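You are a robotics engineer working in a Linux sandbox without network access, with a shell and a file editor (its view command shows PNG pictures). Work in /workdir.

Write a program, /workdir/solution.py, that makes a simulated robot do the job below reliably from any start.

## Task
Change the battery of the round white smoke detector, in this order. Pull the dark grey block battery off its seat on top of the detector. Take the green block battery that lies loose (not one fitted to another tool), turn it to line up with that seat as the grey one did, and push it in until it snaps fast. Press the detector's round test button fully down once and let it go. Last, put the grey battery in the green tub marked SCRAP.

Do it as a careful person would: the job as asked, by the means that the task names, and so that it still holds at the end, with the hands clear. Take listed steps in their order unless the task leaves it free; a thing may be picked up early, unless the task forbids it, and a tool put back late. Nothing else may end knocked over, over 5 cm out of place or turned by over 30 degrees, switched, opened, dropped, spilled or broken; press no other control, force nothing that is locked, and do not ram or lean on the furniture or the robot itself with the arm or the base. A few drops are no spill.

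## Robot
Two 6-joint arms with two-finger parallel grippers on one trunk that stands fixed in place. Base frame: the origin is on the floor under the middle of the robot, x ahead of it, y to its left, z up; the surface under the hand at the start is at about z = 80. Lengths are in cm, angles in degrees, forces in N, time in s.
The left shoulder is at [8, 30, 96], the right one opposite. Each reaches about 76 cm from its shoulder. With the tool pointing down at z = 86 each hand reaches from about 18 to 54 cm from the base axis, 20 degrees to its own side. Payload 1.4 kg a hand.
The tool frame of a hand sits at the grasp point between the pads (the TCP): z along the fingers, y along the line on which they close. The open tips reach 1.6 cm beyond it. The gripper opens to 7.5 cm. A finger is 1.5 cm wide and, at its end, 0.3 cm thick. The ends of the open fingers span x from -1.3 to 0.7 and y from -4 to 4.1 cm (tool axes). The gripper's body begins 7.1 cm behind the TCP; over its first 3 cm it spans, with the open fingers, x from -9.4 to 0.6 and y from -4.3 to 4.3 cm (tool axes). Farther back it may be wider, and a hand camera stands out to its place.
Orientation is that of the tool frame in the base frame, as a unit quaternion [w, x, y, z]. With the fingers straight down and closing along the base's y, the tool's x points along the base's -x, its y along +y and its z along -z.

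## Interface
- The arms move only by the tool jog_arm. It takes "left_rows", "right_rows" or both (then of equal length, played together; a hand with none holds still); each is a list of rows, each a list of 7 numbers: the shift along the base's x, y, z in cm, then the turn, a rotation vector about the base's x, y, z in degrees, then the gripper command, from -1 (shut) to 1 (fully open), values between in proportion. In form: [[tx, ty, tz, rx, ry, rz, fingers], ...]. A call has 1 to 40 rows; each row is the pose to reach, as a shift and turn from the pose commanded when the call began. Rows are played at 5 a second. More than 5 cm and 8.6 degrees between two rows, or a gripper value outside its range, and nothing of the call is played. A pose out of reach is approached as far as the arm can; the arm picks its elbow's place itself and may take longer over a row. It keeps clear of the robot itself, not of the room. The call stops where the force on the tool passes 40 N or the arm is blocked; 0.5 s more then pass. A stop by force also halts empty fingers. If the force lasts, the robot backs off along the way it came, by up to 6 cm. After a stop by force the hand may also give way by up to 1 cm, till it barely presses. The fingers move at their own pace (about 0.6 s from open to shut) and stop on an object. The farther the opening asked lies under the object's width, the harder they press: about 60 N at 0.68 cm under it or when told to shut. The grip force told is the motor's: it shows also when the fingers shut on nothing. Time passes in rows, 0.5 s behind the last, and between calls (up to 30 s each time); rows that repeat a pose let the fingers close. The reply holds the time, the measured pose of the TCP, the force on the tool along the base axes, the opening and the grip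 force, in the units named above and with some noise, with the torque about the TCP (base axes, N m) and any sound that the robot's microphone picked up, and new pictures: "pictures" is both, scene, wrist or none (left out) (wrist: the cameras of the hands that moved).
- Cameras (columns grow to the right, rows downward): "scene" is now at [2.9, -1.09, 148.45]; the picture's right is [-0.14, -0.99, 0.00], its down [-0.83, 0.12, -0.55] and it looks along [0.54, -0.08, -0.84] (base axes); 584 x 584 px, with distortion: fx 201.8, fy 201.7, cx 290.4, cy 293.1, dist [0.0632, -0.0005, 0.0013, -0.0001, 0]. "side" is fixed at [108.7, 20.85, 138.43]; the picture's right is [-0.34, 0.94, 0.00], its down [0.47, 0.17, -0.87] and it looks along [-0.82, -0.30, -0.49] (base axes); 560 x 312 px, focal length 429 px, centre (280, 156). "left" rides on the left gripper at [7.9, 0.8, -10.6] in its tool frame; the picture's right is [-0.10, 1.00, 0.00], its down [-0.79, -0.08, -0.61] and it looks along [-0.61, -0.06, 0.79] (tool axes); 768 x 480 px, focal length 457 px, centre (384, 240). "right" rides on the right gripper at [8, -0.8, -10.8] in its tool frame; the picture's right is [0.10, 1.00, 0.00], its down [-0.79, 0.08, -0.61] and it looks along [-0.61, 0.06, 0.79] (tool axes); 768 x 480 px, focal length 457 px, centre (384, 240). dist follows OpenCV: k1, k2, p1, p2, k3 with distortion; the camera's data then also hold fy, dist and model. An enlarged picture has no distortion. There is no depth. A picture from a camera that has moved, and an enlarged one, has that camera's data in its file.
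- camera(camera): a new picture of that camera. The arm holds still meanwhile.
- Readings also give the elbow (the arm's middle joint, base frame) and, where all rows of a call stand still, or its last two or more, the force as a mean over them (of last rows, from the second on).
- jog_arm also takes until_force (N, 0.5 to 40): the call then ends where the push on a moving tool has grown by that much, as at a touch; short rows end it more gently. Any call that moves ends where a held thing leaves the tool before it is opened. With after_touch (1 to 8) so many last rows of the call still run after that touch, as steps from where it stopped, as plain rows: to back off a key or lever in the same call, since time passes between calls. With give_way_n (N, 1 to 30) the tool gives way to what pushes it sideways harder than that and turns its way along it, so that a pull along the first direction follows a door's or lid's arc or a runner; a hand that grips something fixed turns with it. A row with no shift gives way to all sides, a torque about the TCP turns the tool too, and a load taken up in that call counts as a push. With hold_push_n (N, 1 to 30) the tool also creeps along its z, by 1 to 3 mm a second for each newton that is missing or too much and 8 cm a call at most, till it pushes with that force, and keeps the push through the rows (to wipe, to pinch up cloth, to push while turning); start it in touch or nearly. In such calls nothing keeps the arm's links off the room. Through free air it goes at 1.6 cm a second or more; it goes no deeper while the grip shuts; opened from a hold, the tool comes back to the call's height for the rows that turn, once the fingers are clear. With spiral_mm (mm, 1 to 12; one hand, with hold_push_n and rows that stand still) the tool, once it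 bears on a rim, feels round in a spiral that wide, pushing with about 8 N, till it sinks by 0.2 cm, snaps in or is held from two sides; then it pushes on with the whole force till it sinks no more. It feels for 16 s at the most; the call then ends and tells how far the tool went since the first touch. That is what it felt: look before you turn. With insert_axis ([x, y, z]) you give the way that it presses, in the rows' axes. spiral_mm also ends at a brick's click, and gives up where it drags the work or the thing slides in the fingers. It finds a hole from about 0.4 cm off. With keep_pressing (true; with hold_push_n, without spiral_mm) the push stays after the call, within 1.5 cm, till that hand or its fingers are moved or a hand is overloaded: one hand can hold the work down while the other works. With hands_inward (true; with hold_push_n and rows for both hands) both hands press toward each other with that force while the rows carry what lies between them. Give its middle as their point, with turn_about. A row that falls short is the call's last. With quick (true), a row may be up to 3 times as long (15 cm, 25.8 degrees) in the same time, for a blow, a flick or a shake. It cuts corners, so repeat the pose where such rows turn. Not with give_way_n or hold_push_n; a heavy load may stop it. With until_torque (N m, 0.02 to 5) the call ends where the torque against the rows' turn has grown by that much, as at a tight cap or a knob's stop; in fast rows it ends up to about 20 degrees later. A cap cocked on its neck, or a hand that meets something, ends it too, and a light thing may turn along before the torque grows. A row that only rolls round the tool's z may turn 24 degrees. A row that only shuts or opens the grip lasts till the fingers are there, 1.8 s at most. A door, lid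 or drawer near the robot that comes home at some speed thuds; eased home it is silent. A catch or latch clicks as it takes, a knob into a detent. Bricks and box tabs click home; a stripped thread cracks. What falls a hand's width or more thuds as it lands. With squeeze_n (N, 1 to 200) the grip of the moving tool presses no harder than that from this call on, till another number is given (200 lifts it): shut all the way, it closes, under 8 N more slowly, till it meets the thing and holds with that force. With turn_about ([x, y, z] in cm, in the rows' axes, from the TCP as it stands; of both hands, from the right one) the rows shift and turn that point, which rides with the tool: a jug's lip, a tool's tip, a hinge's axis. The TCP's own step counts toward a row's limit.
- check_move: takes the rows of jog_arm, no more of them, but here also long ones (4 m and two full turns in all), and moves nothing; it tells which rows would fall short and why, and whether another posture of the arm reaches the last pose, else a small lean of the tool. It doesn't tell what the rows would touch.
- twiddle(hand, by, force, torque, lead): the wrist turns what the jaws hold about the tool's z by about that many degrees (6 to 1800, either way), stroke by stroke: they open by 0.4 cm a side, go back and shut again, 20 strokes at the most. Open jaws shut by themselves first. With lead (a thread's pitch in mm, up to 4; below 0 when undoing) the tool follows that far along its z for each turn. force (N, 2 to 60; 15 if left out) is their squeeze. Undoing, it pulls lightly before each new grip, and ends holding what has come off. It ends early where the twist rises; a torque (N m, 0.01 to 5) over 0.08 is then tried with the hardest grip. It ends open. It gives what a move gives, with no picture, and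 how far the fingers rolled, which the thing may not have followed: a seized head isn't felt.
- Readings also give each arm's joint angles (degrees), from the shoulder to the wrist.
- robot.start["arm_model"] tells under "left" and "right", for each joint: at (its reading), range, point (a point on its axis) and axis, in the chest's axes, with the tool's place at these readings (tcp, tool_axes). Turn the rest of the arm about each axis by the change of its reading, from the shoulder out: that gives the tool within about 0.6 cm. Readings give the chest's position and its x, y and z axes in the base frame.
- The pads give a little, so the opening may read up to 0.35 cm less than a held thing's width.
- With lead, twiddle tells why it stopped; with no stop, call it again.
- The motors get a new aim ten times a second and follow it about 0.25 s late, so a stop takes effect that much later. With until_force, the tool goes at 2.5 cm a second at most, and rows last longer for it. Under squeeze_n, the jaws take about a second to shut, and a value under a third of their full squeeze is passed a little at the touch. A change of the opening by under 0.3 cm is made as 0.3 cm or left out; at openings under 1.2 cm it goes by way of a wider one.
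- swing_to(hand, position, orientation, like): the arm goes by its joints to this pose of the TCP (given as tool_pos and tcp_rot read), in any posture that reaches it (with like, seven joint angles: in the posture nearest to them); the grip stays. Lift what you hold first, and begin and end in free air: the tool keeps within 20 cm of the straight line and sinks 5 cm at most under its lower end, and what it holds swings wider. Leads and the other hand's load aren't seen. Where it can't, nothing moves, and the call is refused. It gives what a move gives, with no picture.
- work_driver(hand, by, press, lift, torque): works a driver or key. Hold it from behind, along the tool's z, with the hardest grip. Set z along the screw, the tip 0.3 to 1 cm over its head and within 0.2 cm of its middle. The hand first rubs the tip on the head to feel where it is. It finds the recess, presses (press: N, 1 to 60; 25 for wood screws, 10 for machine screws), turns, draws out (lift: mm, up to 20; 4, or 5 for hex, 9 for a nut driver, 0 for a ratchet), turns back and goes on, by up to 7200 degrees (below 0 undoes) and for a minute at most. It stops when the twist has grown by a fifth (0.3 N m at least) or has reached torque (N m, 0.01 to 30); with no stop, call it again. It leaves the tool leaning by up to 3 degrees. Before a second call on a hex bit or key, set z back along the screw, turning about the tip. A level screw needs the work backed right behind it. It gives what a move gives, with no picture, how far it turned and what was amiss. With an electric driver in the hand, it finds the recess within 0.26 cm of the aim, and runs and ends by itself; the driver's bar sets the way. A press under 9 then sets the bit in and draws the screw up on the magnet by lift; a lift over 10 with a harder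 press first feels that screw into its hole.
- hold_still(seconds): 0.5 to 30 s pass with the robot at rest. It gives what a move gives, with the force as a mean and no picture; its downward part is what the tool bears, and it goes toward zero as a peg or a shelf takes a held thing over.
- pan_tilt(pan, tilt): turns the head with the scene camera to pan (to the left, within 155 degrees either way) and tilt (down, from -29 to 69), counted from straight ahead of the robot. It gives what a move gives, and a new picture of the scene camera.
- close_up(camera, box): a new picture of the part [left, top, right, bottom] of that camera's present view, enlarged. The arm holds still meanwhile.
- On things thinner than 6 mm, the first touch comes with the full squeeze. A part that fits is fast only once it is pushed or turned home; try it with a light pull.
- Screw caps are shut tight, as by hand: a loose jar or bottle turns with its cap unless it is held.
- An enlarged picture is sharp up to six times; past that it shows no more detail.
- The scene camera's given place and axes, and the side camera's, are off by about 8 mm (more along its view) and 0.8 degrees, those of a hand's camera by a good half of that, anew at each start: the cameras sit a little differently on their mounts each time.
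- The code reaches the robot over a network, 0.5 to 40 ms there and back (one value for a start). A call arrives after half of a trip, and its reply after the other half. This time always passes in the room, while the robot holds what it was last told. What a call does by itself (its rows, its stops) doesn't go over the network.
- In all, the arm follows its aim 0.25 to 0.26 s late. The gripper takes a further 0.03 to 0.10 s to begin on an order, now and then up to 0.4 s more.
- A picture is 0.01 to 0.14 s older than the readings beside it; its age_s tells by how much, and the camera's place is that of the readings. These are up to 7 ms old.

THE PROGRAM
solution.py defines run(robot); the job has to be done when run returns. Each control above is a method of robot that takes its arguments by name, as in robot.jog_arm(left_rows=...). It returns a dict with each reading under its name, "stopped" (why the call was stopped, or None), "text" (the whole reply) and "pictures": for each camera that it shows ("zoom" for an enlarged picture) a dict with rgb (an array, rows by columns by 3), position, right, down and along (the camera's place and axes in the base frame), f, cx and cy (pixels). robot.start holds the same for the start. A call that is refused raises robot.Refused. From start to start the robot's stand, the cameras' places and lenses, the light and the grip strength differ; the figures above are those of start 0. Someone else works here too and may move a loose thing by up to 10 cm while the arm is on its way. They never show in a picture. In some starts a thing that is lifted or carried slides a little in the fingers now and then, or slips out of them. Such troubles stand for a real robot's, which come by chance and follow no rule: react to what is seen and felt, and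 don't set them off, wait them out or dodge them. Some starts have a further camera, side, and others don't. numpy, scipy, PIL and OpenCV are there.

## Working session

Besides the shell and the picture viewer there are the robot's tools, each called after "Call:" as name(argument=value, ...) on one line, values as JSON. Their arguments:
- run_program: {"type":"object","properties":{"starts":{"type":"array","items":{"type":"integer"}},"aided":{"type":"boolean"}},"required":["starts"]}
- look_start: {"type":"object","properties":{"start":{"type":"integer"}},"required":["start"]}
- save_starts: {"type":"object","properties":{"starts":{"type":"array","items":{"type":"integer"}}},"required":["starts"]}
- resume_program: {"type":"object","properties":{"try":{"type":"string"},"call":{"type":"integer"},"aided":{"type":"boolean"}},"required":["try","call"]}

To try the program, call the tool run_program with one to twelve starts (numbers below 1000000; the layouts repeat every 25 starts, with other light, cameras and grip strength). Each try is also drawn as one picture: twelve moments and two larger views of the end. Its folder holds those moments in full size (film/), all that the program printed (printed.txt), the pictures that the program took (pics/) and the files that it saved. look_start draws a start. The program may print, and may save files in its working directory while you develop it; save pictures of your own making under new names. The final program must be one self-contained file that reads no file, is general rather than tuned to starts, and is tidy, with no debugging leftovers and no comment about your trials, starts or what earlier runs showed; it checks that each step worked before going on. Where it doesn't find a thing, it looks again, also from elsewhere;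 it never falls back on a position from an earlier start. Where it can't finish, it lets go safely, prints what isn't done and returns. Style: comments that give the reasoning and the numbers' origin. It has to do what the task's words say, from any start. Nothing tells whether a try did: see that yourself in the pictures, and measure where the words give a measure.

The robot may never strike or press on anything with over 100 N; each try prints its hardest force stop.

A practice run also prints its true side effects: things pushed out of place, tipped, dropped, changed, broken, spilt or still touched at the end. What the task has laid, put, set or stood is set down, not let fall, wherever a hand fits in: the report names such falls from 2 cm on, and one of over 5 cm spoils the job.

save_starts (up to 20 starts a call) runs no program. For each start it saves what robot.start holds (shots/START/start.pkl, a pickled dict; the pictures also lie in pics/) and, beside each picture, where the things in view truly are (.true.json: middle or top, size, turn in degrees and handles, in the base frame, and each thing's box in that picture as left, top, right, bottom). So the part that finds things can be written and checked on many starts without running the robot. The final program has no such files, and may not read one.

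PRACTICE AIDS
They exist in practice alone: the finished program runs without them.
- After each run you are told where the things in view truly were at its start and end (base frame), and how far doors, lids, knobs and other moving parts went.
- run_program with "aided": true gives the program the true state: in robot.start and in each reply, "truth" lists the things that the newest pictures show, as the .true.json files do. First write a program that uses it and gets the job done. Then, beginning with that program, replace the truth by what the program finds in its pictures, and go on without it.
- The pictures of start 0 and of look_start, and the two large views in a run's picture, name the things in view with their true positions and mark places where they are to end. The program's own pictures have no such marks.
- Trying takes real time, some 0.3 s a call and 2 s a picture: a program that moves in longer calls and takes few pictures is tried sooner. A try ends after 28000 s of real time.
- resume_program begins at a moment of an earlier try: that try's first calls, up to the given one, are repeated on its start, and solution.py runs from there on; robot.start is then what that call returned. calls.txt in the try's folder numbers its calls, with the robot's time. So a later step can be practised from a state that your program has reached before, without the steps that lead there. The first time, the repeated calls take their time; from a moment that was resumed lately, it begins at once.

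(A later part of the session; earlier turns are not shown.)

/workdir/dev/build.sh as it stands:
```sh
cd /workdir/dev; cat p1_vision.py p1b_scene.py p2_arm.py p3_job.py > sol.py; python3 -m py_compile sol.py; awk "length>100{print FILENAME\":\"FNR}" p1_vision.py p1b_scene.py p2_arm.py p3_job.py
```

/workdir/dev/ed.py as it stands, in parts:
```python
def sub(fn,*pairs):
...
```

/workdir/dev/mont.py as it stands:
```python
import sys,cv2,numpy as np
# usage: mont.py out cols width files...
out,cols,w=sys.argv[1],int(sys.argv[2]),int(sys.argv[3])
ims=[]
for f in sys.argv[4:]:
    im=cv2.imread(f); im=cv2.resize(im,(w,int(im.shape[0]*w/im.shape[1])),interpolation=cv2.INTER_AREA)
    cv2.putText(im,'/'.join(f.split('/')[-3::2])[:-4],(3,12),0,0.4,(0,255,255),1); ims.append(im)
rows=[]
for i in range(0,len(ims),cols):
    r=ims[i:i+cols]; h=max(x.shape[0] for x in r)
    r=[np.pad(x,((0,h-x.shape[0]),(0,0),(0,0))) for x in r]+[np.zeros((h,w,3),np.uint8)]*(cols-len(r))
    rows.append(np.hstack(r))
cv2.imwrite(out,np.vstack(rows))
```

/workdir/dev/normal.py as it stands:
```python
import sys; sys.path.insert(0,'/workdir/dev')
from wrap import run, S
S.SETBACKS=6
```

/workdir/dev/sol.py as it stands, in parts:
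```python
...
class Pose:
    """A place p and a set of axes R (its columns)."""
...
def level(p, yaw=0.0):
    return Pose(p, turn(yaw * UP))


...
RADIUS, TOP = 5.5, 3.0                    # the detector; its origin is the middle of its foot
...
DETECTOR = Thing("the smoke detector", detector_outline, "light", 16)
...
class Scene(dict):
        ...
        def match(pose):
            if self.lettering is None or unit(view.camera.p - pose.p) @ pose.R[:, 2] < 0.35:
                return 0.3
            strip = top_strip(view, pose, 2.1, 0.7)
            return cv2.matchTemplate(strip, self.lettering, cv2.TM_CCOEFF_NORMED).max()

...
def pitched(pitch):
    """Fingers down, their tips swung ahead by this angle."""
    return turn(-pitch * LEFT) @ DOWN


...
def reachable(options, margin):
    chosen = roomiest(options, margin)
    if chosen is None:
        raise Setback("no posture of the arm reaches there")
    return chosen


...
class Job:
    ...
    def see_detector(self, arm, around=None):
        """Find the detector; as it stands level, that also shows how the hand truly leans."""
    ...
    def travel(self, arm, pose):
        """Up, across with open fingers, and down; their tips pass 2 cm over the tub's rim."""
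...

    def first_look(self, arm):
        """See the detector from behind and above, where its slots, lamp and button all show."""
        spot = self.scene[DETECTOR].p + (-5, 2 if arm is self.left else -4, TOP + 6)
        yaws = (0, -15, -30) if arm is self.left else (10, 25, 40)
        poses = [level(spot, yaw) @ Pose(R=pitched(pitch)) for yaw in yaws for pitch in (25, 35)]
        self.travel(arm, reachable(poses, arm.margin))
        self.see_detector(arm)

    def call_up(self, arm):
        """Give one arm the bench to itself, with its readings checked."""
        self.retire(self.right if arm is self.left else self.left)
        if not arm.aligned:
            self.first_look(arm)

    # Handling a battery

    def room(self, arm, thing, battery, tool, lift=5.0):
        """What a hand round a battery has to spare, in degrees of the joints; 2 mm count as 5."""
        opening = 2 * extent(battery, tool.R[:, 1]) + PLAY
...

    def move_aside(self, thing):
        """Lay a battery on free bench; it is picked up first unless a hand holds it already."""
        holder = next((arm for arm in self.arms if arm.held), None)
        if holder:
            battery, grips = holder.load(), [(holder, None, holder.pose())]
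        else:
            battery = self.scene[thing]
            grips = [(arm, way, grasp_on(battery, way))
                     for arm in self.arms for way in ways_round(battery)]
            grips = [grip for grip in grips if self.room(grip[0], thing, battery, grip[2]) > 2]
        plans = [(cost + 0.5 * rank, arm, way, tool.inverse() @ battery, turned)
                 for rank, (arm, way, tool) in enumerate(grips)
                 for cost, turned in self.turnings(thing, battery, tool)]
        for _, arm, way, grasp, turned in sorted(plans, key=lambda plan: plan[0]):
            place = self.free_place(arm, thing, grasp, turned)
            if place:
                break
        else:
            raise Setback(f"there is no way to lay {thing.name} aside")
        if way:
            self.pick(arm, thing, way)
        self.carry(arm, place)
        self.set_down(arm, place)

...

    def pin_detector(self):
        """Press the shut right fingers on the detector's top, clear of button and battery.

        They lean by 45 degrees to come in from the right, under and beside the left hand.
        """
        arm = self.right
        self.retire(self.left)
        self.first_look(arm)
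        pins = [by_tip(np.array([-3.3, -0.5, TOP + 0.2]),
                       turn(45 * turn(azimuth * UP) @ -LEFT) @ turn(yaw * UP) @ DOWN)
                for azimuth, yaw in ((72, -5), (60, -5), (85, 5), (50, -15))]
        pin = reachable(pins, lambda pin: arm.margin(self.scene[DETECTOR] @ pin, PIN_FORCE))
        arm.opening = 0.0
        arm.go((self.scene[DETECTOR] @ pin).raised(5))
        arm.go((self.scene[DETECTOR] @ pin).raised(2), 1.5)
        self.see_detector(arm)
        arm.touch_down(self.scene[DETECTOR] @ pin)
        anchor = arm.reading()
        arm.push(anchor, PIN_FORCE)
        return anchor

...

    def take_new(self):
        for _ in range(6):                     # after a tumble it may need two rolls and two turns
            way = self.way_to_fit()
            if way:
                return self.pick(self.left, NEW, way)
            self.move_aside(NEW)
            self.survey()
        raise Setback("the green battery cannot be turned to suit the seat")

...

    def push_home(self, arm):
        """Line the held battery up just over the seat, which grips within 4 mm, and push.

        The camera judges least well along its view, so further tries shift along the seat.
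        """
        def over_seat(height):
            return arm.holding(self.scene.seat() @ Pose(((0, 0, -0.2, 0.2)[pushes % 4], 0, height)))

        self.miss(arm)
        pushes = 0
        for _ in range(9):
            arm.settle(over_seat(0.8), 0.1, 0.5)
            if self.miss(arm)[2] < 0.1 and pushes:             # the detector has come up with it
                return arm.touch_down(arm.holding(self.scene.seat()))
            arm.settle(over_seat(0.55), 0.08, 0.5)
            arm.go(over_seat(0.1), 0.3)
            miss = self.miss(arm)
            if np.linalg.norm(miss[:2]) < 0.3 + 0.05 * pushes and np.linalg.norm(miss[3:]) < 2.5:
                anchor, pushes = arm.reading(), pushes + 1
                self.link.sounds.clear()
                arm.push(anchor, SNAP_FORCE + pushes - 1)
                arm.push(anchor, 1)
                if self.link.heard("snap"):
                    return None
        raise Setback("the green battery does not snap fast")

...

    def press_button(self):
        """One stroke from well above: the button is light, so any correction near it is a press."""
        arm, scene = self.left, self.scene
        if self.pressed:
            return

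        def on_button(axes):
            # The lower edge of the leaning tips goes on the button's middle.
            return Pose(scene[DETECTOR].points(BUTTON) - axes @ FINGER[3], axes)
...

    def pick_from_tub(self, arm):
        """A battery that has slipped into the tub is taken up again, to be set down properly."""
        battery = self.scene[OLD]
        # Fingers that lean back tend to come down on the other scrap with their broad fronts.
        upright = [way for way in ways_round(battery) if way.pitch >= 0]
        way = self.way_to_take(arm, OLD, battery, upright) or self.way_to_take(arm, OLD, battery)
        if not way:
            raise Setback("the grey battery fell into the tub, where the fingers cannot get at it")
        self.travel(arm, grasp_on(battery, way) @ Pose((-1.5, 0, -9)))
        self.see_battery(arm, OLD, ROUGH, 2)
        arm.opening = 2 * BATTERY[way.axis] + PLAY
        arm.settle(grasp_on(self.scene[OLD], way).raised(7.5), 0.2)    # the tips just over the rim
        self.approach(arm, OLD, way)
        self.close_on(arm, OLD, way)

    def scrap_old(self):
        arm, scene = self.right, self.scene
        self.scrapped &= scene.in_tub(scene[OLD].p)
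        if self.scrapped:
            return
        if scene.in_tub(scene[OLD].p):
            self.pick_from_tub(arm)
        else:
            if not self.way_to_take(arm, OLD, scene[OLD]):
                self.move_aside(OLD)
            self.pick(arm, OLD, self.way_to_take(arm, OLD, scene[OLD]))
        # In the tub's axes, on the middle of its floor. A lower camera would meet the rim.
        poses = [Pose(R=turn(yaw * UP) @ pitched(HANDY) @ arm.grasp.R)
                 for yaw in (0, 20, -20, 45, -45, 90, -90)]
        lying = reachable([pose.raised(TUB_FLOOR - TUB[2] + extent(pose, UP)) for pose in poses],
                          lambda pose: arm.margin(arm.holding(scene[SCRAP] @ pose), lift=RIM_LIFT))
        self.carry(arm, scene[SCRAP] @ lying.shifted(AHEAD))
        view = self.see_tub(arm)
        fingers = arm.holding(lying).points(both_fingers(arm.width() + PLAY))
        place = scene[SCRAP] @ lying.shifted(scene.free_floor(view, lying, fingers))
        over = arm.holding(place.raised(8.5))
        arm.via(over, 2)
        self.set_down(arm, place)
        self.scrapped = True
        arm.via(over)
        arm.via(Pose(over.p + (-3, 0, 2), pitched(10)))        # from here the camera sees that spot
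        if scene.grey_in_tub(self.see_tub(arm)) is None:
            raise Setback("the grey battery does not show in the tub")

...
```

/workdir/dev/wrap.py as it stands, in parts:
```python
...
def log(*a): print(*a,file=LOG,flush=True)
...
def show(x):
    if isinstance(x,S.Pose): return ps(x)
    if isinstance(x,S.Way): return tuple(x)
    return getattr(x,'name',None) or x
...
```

```bash
cd /workdir; for r in runs/041_* runs/034_*; do echo -n "$r "; grep -A1 'locate smoke' $r/log.txt | grep -B1 'align left' | head -2 | sed 's/  */ /g' | cut -c1-150 | tr '\n' ' ' | sed 's/| true.*o0[0-9]* / /; s/locate smoke detector//'; echo; done
cat > dev/t13.py <<'E'
import sys,glob; sys.path.insert(0,'/workdir/dev')
fs=[sorted(f for f in glob.glob(d+'/pics/*_left.png') if not f.endswith('000_left.png'))[0] for d in sorted(glob.glob('/workdir/runs/042_*'))]
print(' '.join(fs))
E
python3 dev/mont.py view/a.jpg 4 384 $(python3 dev/t13.py)
```

```text
runs/041_start19 [25 t33]  0.85/0.81 [50.62 4.04 81.01] [-0.6 -3.6 -2. ] d [ 1.5 -1.8 1. -0.6 -3.6 -1.5]  [25 t33] align left [-1.07 1.53 -0.58] [0.6 3.6 1.5] 
runs/041_start20 [27 t36]  0.69/0.77 [50.46 9.56 80.57] [-0.5 -2.3 -2.8] d [-1. -1.5 0.6 -0.5 -2.3 -3.8]  [27 t36] align left [ 1.1 1.15 -0.39] [0.5 2.3 3.8] 
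runs/041_start21 [24 t32]  0.80/0.92 [50.04 -0.01 79.74] [ 1.3 1.1 -1.2] d [ 0.1 -0.1 -0.3 1.2 1.1 -2.9]  [24 t32] align left [-0.44 0.05 0.1 ] [-1.2 -1.1 2.9] 
runs/041_start22 [24 t31]  0.76/0.94 [45. 5.28 79.55] [ 0.4 1.6 -1.5] d [ 0.2 0.4 -0.4 0.4 1.6 -1.4]  [24 t31] align left [-0.53 -0.48 0.29] [-0.4 -1.6 1.4] 
runs/041_start24 [25 t33]  0.82/0.93 [50.24 -0.4 80.11] [-0.8 -0.3 -1.2] d [-0.1 -0.1 0.1 -0.8 -0.3 -1.3]  [25 t33] align left [ 0.05 -0.09 -0.06] [0.8 0.3 1.3] 
runs/041_start4 [30 t38]  0.82/0.88 [50.81 9.69 80.58] [-1. -2.3 3.8] d [ 2. -0.9 0.6 -1. -2.3 3.5]  [30 t38] align left [-1.5 1.17 -0.26] [ 1. 2.3 -3.5] 
runs/034_start10 [25 t33]  0.82/0.92 [44.8 4.64 79.67] [-2.7 1.7 0.3] d [-0.7 -0. -0.3 -2.7 1.7 -0.4]  [25 t33] align left [ 0.38 -0.48 0.28] [ 2.7 -1.7 0.4] 
runs/034_start15 [24 t31]  0.78/0.84 [49.99 4.96 79.58] [ 2.1 1.3 -3.7] d [-0.2 1.3 -0.4 2.1 1.3 -4. ]  [24 t31] align left [-0.14 -1.24 0.27] [-2.1 -1.3 4. ] 
runs/034_start16 [25 t32]  0.77/0.86 [50.56 9.23 80.53] [-3.3 -2. 1.6] d [ 1.9 0.3 0.5 -3.3 -2. 4.4]  [25 t32] align left [-1.43 -0.35 -0.19] [ 3.3 2. -4.4] 
runs/034_start17 [27 t33]  0.72/0.66 [50.25 0.34 79.6 ] [0.6 0.6 2.8] d [-0.3 1.7 -0.4 0.6 0.6 1.8]  [27 t33] align left [ 0.24 -1.46 0.34] [-0.6 -0.6 -1.8] 
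runs/034_start18 [24 t31]  0.62/0.63 [45.27 3.29 81.02] [-5.7 -2. 0.9] d [-1.3 -1.3 1. -5.7 -1.9 1.3]  [24 t31] align left [ 1.64 0.57 -0.6 ] [ 5.7 1.9 -1.3] 
runs/034_start4 [25 t32]  0.84/0.87 [50.83 9.66 80.58] [-1. -2.3 3.7] d [ 2.2 -1. 0.6 -1. -2.3 3.2]  [25 t32] align left [-1.62 1.27 -0.25] [ 1. 2.3 -3.2] 
```

View /workdir/view/a.jpg

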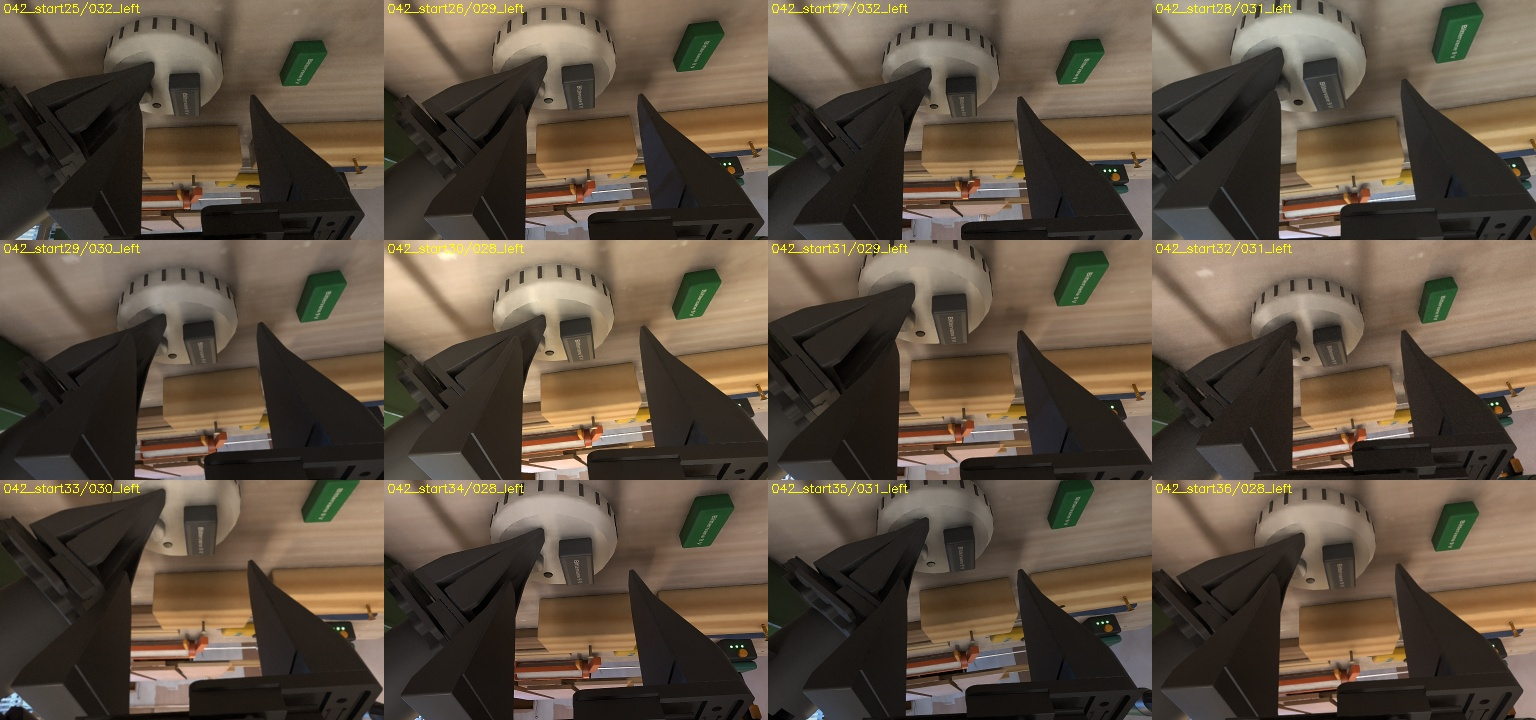

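```bash
cd /workdir; cat > dev/t13.py <<'E'
import sys,glob
run,side,k=sys.argv[1],sys.argv[2],int(sys.argv[3])
fs=[sorted(f for f in glob.glob(d+f'/pics/*_{side}.png') if '/000_' not in f) for d in sorted(glob.glob(f'/workdir/runs/{run}_*'))]
print(' '.join(f[k] for f in fs if len(f)>k>=-len(f)))
E
python3 dev/mont.py view/a.jpg 6 256 $(python3 dev/t13.py 042 right 0) $(python3 dev/t13.py 042 right 1) $(python3 dev/t13.py 042 right -2) $(python3 dev/t13.py 042 right -1)
```

```text
(no output)
```

View /workdir/view/a.jpg

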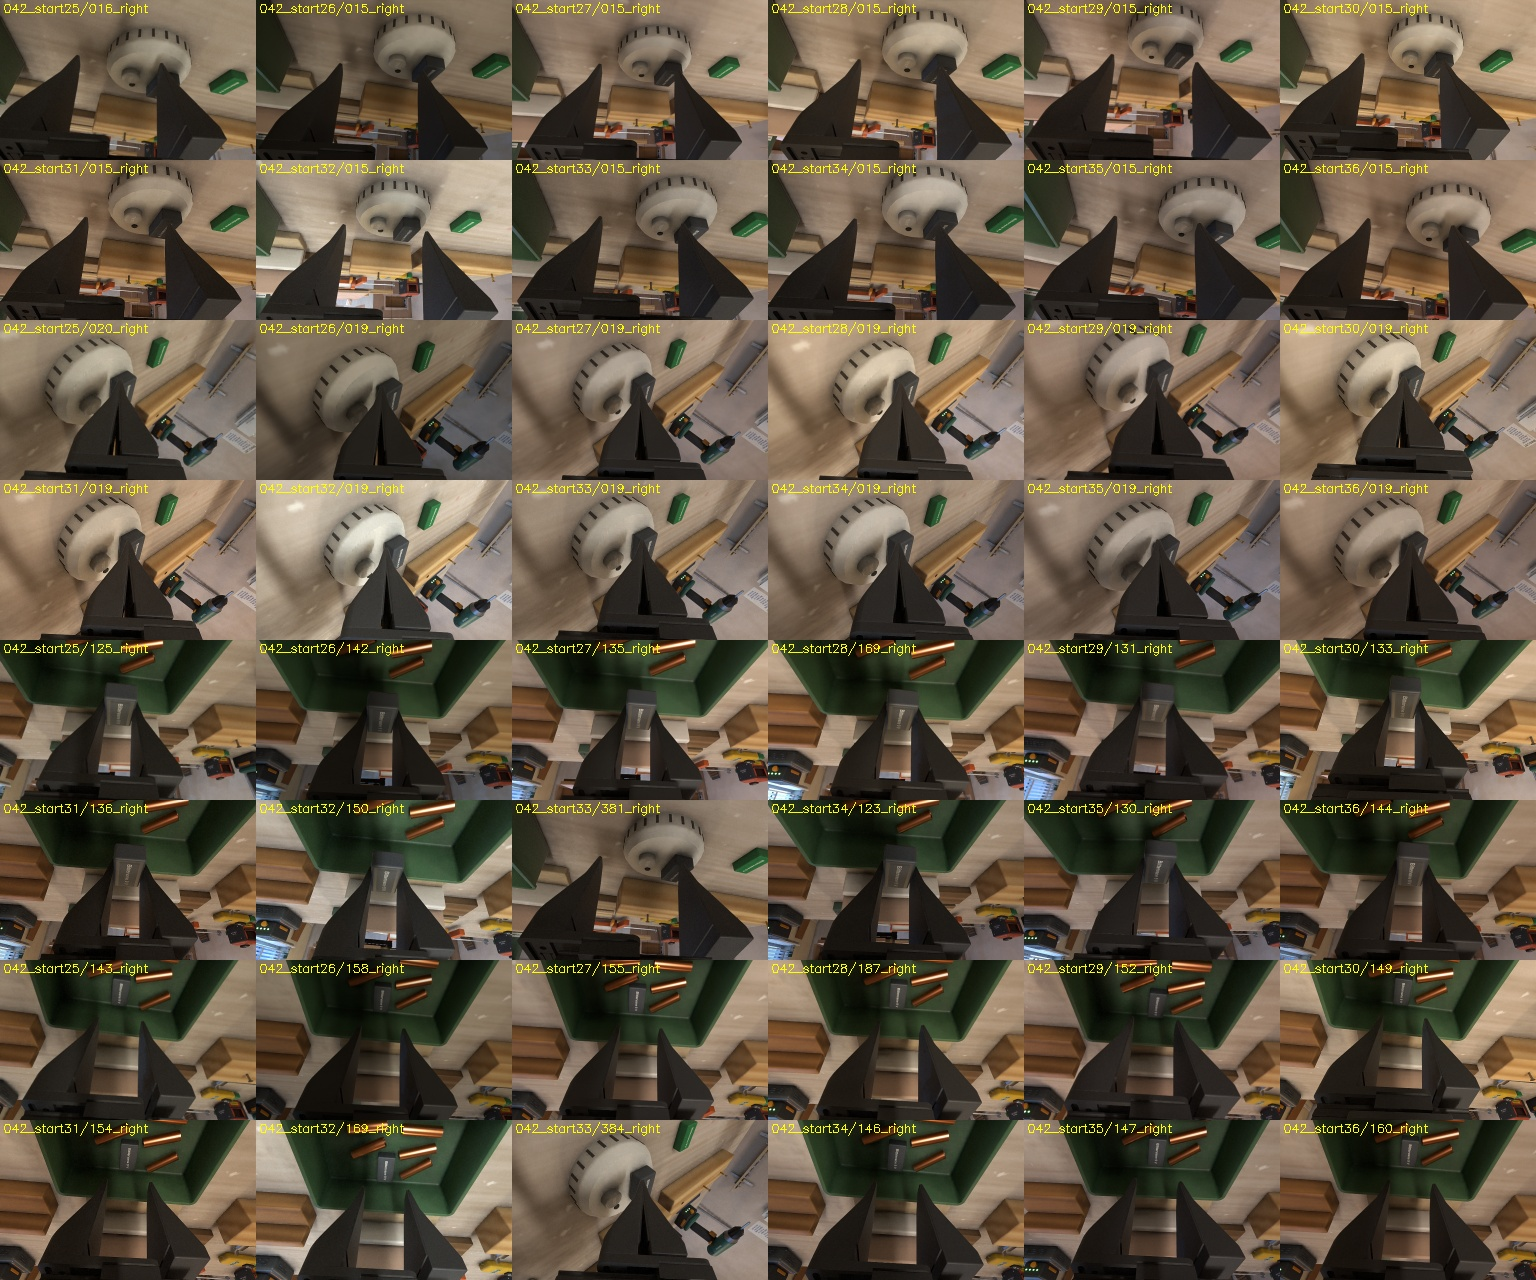

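```bash
cd /workdir/dev; cat > /tmp/e.py <<'E'
from ed import sub
sub('p3_job.py', ('    def first_look(self, arm):','    def call_up(self, arm):'), '''    def first_look(self, arm):
        """See the detector from behind and above, where its slots, lamp and button all show.

        The hand may yet be 3 cm and 8 degrees off; if the near slots are cut off, it backs away.
        """
        def look_from(back, height):
            aside, yaws = (2, (0, -15, -30)) if arm is self.left else (-4, (15, 25, 40))
            spot = self.scene[DETECTOR].p + (-back, aside, TOP + height)
            poses = [level(spot, yaw) @ Pose(R=pitched(pitch)) for pitch in (25, 35) for yaw in yaws]
            self.travel(arm, reachable(poses, arm.margin))
            self.see_detector(arm)

        try:
            look_from(8.5, 6.5)
        except Setback:
            look_from(13, 8)

''')
E
cat ed.py; python3 /tmp/e.py 2>&1 || PYTHONPATH=. python3 /tmp/e.py; cd ..; sh dev/build.sh; grep -n -A24 'def first_look' dev/sol.py
cat > dev/stats.py <<'E'
"""margins over runs: python3 stats.py 043 044 ..."""
import sys,glob,re,collections,numpy as np
rows=collections.defaultdict(list)
for run in sys.argv[1:]:
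  for d in sorted(glob.glob(f'/workdir/runs/{run}_*')):
    try: L=open(d+'/log.txt').read().split('\n')
    except OSError: continue
    step='';cnt=collections.Counter();tag=d.split('/')[-1].replace('_start','/');last=None
    for l in L:
        m=re.match(r'\[(\d+) t\d+\] (\w+) \[',l)
        if m and m[2] in('survey','pin_detector','take_new','push_home','press_button','scrap_old','move_aside','pick_from_tub'): step=m[2]; cnt.clear()
        m=re.match(r'\[(\d+) t\d+\]\s+(locate|above) (\w+ \w+) ([\d.]+)/([\d.]+)',l)
        if m and (m[1],m[3])!=last:
            last=m[1],m[3]; cnt[m[3]]+=1; rows[step,m[3],min(cnt[m[3]],3)].append((float(m[4]),float(m[5]),tag))
        if 'setback' in l or 'STOPPED' in l or 'Traceback' in l: print(tag,l[:150])
    print(tag,'pushes',sum('push l [2' in l for l in L),'misses',sum('MISS' in l for l in L),'clicks',sum('click' in l for l in L),L[-2][:14],end=' ; ')
print()
for k,v in rows.items():
    v.sort(); s=min(v,key=lambda r:r[1])
    print(f"{k[0]:13s}{k[1]:15s}{k[2]} n{len(v):3d} share min {v[0][0]:.2f} ({v[0][2]}) 2nd {v[min(1,len(v)-1)][0]:.2f} med {v[len(v)//2][0]:.2f} | shown min {s[1]:.2f} ({s[2]})")
E
python3 dev/stats.py 041; cp dev/normal.py solution.py
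```

```text
def sub(fn,*pairs):
    s=open('/workdir/dev/'+fn).read()
    for a,b in zip(pairs[::2],pairs[1::2]):
        if isinstance(a,tuple):
            i=s.index(a[0]); j=s.index(a[1],i); s=s[:i]+b+s[j:]
        else:
            assert s.count(a)==1,(s.count(a),a); s=s.replace(a,b)
    open('/workdir/dev/'+fn,'w').write(s)
Traceback (most recent call last):
  File "/tmp/e.py", line 1, in <module>
    from ed import sub
ModuleNotFoundError: No module named 'ed'
p3_job.py:201
1129:    def first_look(self, arm):
1130-        """See the detector from behind and above, where its slots, lamp and button all show.
1131-
1132-        The hand may yet be 3 cm and 8 degrees off; if the near slots are cut off, it backs away.
1133-        """
1134-        def look_from(back, height):
1135-            aside, yaws = (2, (0, -15, -30)) if arm is self.left else (-4, (15, 25, 40))
1136-            spot = self.scene[DETECTOR].p + (-back, aside, TOP + height)
1137-            poses = [level(spot, yaw) @ Pose(R=pitched(pitch)) for pitch in (25, 35) for yaw in yaws]
1138-            self.travel(arm, reachable(poses, arm.margin))
1139-            self.see_detector(arm)
1140-
1141-        try:
1142-            look_from(8.5, 6.5)
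1143-        except Setback:
1144-            look_from(13, 8)
1145-
1146-    def call_up(self, arm):
1147-        """Give one arm the bench to itself, with its readings checked."""
1148-        self.retire(self.right if arm is self.left else self.left)
1149-        if not arm.aligned:
1150-            self.first_look(arm)
1151-
1152-    # Handling a battery
1153-
041/19 pushes 2 misses 5 clicks 1 [134 t177] END ; 041/20 pushes 1 misses 5 clicks 1 [134 t184] END ; 041/21 pushes 1 misses 3 clicks 1 [129 t171] END ; 041/22 pushes 1 misses 3 clicks 1 [127 t158] END ; 041/24 pushes 1 misses 3 clicks 1 [136 t178] END ; 041/4 [108 t136] >> setback: the grey battery is not where it was
041/4 pushes 1 misses 3 clicks 1 [145 t195] END ; 
survey       smoke detector 1 n  7 share min 0.86 (041/24) 2nd 0.87 med 0.88 | shown min 1.00 (041/24)
survey       scrap tub      1 n  7 share min 1.00 (041/19) 2nd 1.00 med 1.00 | shown min 1.00 (041/19)
survey       grey battery   1 n  7 share min 0.33 (041/4) 2nd 0.98 med 1.00 | shown min 1.00 (041/4)
survey       green battery  1 n  7 share min 0.97 (041/19) 2nd 0.97 med 1.00 | shown min 1.00 (041/19)
pin_detector smoke detector 1 n  6 share min 0.83 (041/24) 2nd 0.88 med 0.89 | shown min 0.69 (041/20)
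pin_detector smoke detector 2 n  6 share min 0.78 (041/21) 2nd 0.79 med 0.80 | shown min 0.71 (041/24)
pin_detector smoke detector 3 n  6 share min 0.69 (041/20) 2nd 0.76 med 0.82 | shown min 0.77 (041/20)
pin_detector grey battery   1 n  6 share min 0.85 (041/21) 2nd 0.87 med 0.92 | shown min 1.00 (041/21)
take_new     green battery  1 n  6 share min 1.00 (041/19) 2nd 1.00 med 1.00 | shown min 1.00 (041/19)
take_new     green battery  2 n  6 share min 1.00 (041/19) 2nd 1.00 med 1.00 | shown min 1.00 (041/19)
push_home    green battery  1 n  6 share min 1.00 (041/20) 2nd 1.00 med 1.00 | shown min 0.42 (041/20)
push_home    smoke detector 1 n  6 share min 0.86 (041/21) 2nd 0.87 med 0.88 | shown min 0.60 (041/20)
push_home    green battery  2 n  6 share min 1.00 (041/20) 2nd 1.00 med 1.00 | shown min 0.42 (041/20)
push_home    smoke detector 2 n  6 share min 0.85 (041/19) 2nd 0.88 med 0.89 | shown min 0.61 (041/20)
push_home    green battery  3 n 16 share min 1.00 (041/4) 2nd 1.00 med 1.00 | shown min 0.42 (041/4)
push_home    smoke detector 3 n 16 share min 0.87 (041/22) 2nd 0.87 med 0.90 | shown min 0.55 (041/20)
press_button smoke detector 1 n  6 share min 0.80 (041/21) 2nd 0.81 med 0.84 | shown min 0.57 (041/20)
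scrap_old    smoke detector 1 n  7 share min 0.85 (041/19) 2nd 0.85 med 0.89 | shown min 0.89 (041/4)
scrap_old    grey battery   1 n  7 share min 0.95 (041/4) 2nd 0.99 med 0.99 | shown min 0.85 (041/22)
scrap_old    grey battery   2 n  7 share min 0.07 (041/4) 2nd 0.80 med 0.99 | shown min 1.00 (041/4)
scrap_old    scrap tub      1 n  6 share min 1.00 (041/19) 2nd 1.00 med 1.00 | shown min 0.44 (041/19)
scrap_old    scrap tub      2 n  6 share min 1.00 (041/24) 2nd 1.00 med 1.00 | shown min 0.52 (041/24)
survey       grey battery   2 n  1 share min 1.00 (041/4) 2nd 1.00 med 1.00 | shown min 1.00 (041/4)
```

Call:
run_program(starts=[33,37,38,39,40,41,42,43,44,45,46,47], aided=true)

```text
start 33: the program ran to its end; ended at 223 s after 173 calls; force stops 0; side effects: none; picture: runs/043_start33/film.png
truly, at the start (base frame, cm): smoke detector middle [50.0, 10.0, 81.5], turned 0.0 degrees; smoke detector test button middle [50.0, 7.8, 83.4], slid to -0.0 (shut 0.0, open 0.4); grey block battery middle [50.0, 12.0, 83.9], turned 0.0 degrees; green offcut tub middle [52.0, -18.0, 83.5], turned -90.0 degrees; pipe offcut middle [49.2, -21.0, 81.1], turned -81.0 degrees; green block battery middle [50.0, 23.0, 80.8], turned 0.0 degrees; pipe offcut middle [52.2, -20.9, 81.1], turned -63.0 degrees; pipe offcut middle [49.2, -14.0, 81.1], turned -90.0 degrees; pipe offcut middle [52.2, -13.9, 81.1], turned -72.0 degrees; pipe offcut middle [55.2, -13.9, 81.1], turned -54.0 degrees; oak moulding middle [67.0, -39.0, 84.0], turned -90.0 degrees; fixing batten middle [68.0, 37.0, 82.2], turned -90.0 degrees; skirting sample middle [67.5, -16.0, 85.9], turned -90.0 degrees; proud nail middle [68.0, 12.0, 87.3], slid to 0.0 (shut 0.0, open 1.6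); stud offcut middle [68.0, 12.0, 83.1], turned -90.0 degrees; claw hammer middle [80.8, 31.3, 81.6], turned -90.0 degrees
truly, at the end (base frame, cm): smoke detector middle [50.3, 10.0, 81.5], turned -1.0 degrees; smoke detector test button middle [50.2, 7.8, 83.4], slid to -0.0 (shut 0.0, open 0.4); grey block battery middle [55.2, -18.3, 81.2], turned -1.0 degrees; green offcut tub middle [52.0, -18.0, 83.5], turned -90.0 degrees; pipe offcut middle [49.2, -21.0, 81.2], turned -81.0 degrees; pipe offcut middle [52.2, -20.9, 81.2], turned -63.0 degrees; pipe offcut middle [49.2, -14.0, 81.2], turned -90.0 degrees; pipe offcut middle [52.2, -13.9, 81.2], turned -72.0 degrees; green block battery middle [50.3, 12.0, 83.9], turned -1.0 degrees; pipe offcut middle [55.9, -12.8, 81.2], turned -52.0 degrees; oak moulding middle [67.0, -39.0, 84.0], turned -90.0 degrees; fixing batten middle [68.0, 37.0, 82.2], turned -90.0 degrees; sunk screw head middle [68.0, 27.0, 84.4], turned to -0.0 degrees (shut 0.0, open 360.0)
truly, parts that move: smoke detector test button slides from 0 (shut) to 4 (open) mm: -0 at the start, -0 to 4 on the way, -0 at the end; proud nail slides from 0 (shut) to 16 (open) mm: 0 at the start, 0 to 0 on the way, 0 at the end; glue gun switch turns from -8 (shut) to 8 (open) degrees: -8 at the start, -8 to -8 on the way, -8 at the end; middle screw head turns from 0 (shut) to 360 (open) degrees: -0 at the start, -0 to -0 on the way, -0 at the end; left screw head turns from 0 (shut) to 360 (open) degrees: -0 at the start, -0 to -0 on the way, -0 at the end; sunk screw head turns from 0 (shut) to 360 (open) degrees: -0 at the start, -0 to -0 on the way, -0 at the end; middle screw slides from 0 (shut) to 22 (open) mm: -0 at the start, -0 to -0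 on the way, -0 at the end; left screw slides from 0 (shut) to 22 (open) mm: -0 at the start, -0 to -0 on the way, -0 at the end
done: pull off the grey battery
done: snap in the green battery
done: press the test button
setback: the grey battery is not where it was
setback: the grey battery lies at another angle
done: put the grey battery in the tub

start 37: the program ran to its end; ended at 159 s after 144 calls; force stops 0; side effects: none; picture: runs/043_start37/film.png
truly, at the start (base frame, cm): smoke detector middle [50.0, 10.0, 81.5], turned 0.0 degrees; smoke detector test button middle [50.0, 7.8, 83.4], slid to -0.0 (shut 0.0, open 0.4); grey block battery middle [50.0, 12.0, 83.9], turned 0.0 degrees; green offcut tub middle [52.0, -18.0, 83.5], turned -90.0 degrees; pipe offcut middle [49.2, -21.0, 81.1], turned -81.0 degrees; green block battery middle [50.0, 23.0, 80.8], turned 0.0 degrees; pipe offcut middle [52.2, -20.9, 81.1], turned -63.0 degrees; pipe offcut middle [49.2, -14.0, 81.1], turned -90.0 degrees; pipe offcut middle [52.2, -13.9, 81.1], turned -72.0 degrees; pipe offcut middle [55.2, -13.9, 81.1], turned -54.0 degrees; oak moulding middle [67.0, -39.0, 84.0], turned -90.0 degrees; fixing batten middle [68.0, 37.0, 82.2], turned -90.0 degrees; skirting sample middle [67.5, -16.0, 85.9], turned -90.0 degrees; stud offcut middle [68.0, 12.0, 83.1], turned -90.0 degrees; claw hammer middle [80.8, 31.3, 81.6], turned -90.0 degrees; fluted dowel middle [81.0, -20.0, 85.2], slid to 0.0 (shut 0.0, open 2.5)
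truly, at the end (base frame, cm): smoke detector middle [50.1, 10.0, 81.5], turned 0.0 degrees; smoke detector test button middle [50.1, 7.8, 83.4], slid to -0.0 (shut 0.0, open 0.4); grey block battery middle [50.9, -5.7, 80.8], turned -1.0 degrees; green offcut tub middle [52.3, -19.1, 83.5], turned -88.0 degrees; pipe offcut middle [49.5, -22.0, 81.2], turned -79.0 degrees; pipe offcut middle [52.5, -21.9, 81.2], turned -61.0 degrees; pipe offcut middle [49.3, -15.1, 81.2], turned -88.0 degrees; green block battery middle [50.1, 12.0, 83.9], turned 0.0 degrees; pipe offcut middle [52.3, -14.9, 81.2], turned -70.0 degrees; oak moulding middle [67.0, -39.0, 84.0], turned -90.0 degrees; fixing batten middle [68.0, 37.0, 82.2], turned -90.0 degrees; pipe offcut middle [55.3, -14.8, 81.2], turned -52.0 degrees; sunk screw head middle [68.0, 27.0, 84.4], turned to -0.0 degrees (shut 0.0, open 360.0)
truly, parts that move: smoke detector test button slides from 0 (shut) to 4 (open) mm: -0 at the start, -0 to 4 on the way, -0 at the end; fluted dowel slides from 0 (shut) to 25 (open) mm: 0 at the start, 0 to 0 on the way, 0 at the end; glue gun switch turns from -8 (shut) to 8 (open) degrees: -8 at the start, -8 to -8 on the way, -8 at the end; middle screw head turns from 0 (shut) to 360 (open) degrees: -0 at the start, -0 to -0 on the way, -0 at the end; left screw head turns from 0 (shut) to 360 (open) degrees: -0 at the start, -0 to -0 on the way, -0 at the end; sunk screw head turns from 0 (shut) to 360 (open) degrees: -0 at the start, -0 to -0 on the way, -0 at the end; middle screw slides from 0 (shut) to 22 (open) mm: -0 at the start, -0 to -0 on the way, -0 at the end; proud nail slides from 0 (shut) to 16 (open) mm: 0 at the start, 0 to 0 on the way, 0 at the end
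done: pull off the grey battery
done: snap in the green battery
done: press the test button
setback: the fingers did not close properly on the grey battery
setback: there is no way to lay the grey battery aside
setback: there is no way to lay the grey battery aside
setback: there is no way to lay the grey battery aside
setback: there is no way to lay the grey battery aside
setback: there is no way to lay the grey battery aside
NOT DONE: put the grey battery in the tub

start 38: the program ran to its end; ended at 162 s after 120 calls; force stops 0; side effects: none; picture: runs/043_start38/film.png
truly, at the start (base frame, cm): smoke detector middle [50.0, 0.0, 81.5], turned 0.0 degrees; smoke detector test button middle [50.0, -2.2, 83.4], slid to -0.0 (shut 0.0, open 0.4); grey block battery middle [50.0, 2.0, 83.9], turned 0.0 degrees; green offcut tub middle [52.0, -28.0, 83.5], turned -90.0 degrees; pipe offcut middle [49.2, -31.0, 81.1], turned -81.0 degrees; pipe offcut middle [49.2, -24.0, 81.1], turned -90.0 degrees; pipe offcut middle [52.2, -30.9, 81.1], turned -63.0 degrees; pipe offcut middle [52.2, -23.9, 81.1], turned -72.0 degrees; pipe offcut middle [55.2, -23.9, 81.1], turned -54.0 degrees; green block battery middle [50.0, 13.0, 80.8], turned 0.0 degrees; fixing batten middle [68.0, 27.0, 82.2], turned -90.0 degrees; skirting sample middle [67.5, -26.0, 85.9], turned -90.0 degrees; oak moulding middle [67.0, -49.0, 84.0], turned -90.0 degrees; stud offcut middle [68.0, 2.0, 83.1], turned -90.0 degrees; claw hammer middle [80.8, 21.3, 81.6], turned -90.0 degrees; dowel joint block middle [81.0, -30.0, 82.0], turned -90.0 degrees
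truly, at the end (base frame, cm): smoke detector middle [49.9, 0.0, 81.5], turned 0.0 degrees; smoke detector test button middle [50.0, -2.2, 83.4], slid to -0.0 (shut 0.0, open 0.4); grey block battery middle [55.3, -28.4, 81.2], turned -1.0 degrees; green offcut tub middle [52.0, -28.0, 83.5], turned -90.0 degrees; pipe offcut middle [49.2, -31.0, 81.2], turned -81.0 degrees; pipe offcut middle [52.2, -30.9, 81.2], turned -63.0 degrees; pipe offcut middle [49.2, -24.0, 81.2], turned -90.0 degrees; pipe offcut middle [52.2, -23.9, 81.2], turned -72.0 degrees; pipe offcut middle [55.8, -22.9, 81.2], turned -51.0 degrees; oak moulding middle [67.0, -49.0, 84.0], turned -90.0 degrees; fixing batten middle [68.0, 27.0, 82.2], turned -90.0 degrees; skirting sample middle [67.5, -26.0, 85.9], turned -90.0 degrees; green block battery middle [49.9, 2.0, 83.9], turned 0.0 degrees; sunk screw head middle [68.0, 17.0, 84.4], turned to -0.0 degrees (shut 0.0, open 360.0)
truly, parts that move: smoke detector test button slides from 0 (shut) to 4 (open) mm: -0 at the start, -0 to 4 on the way, -0 at the end; left screw head turns from 0 (shut) to 360 (open) degrees: -0 at the start, -0 to -0 on the way, -0 at the end; middle screw head turns from 0 (shut) to 360 (open) degrees: -0 at the start, -0 to -0 on the way, -0 at the end; sunk screw head turns from 0 (shut) to 360 (open) degrees: -0 at the start, -0 to -0 on the way, -0 at the end; middle screw slides from 0 (shut) to 22 (open) mm: -0 at the start, -0 to -0 on the way, -0 at the end; proud nail slides from 0 (shut) to 16 (open) mm: 0 at the start, 0 to 0 on the way, 0 at the end; left screw slides from 0 (shut) to 22 (open) mm: -0 at the start, -0 to -0 on the way, -0 at the end
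done: pull off the grey battery
done: snap in the green battery
done: press the test button
done: put the grey battery in the tub

start 39: the program ran to its end; ended at 175 s after 141 calls; force stops 0; side effects: none; picture: runs/043_start39/film.png
truly, at the start (base frame, cm): smoke detector middle [45.0, 5.0, 81.5], turned 0.0 degrees; smoke detector test button middle [45.0, 2.8, 83.4], slid to -0.0 (shut 0.0, open 0.4); grey block battery middle [45.0, 7.0, 83.9], turned 0.0 degrees; green offcut tub middle [47.0, -23.0, 83.5], turned -90.0 degrees; green block battery middle [45.0, 18.0, 80.8], turned 0.0 degrees; pipe offcut middle [44.2, -26.0, 81.1], turned -81.0 degrees; pipe offcut middle [47.2, -25.9, 81.1], turned -63.0 degrees; pipe offcut middle [44.2, -19.0, 81.1], turned -90.0 degrees; pipe offcut middle [47.2, -18.9, 81.1], turned -72.0 degrees; pipe offcut middle [50.2, -18.9, 81.1], turned -54.0 degrees; fixing batten middle [63.0, 32.0, 82.2], turned -90.0 degrees; sunk screw head middle [63.0, 22.0, 84.4], turned to -0.0 degrees (shut 0.0, open 360.0); proud nail middle [63.0, 7.0, 87.3], slid to 0.0 (shut 0.0, open 1.6); stud offcut middle [63.0, 7.0, 83.1], turned -90.0 degrees; skirting sample middle [62.5, -21.0, 85.9], turned -90.0 degrees; oak moulding middle [62.0, -44.0, 84.0], turned -90.0 degrees
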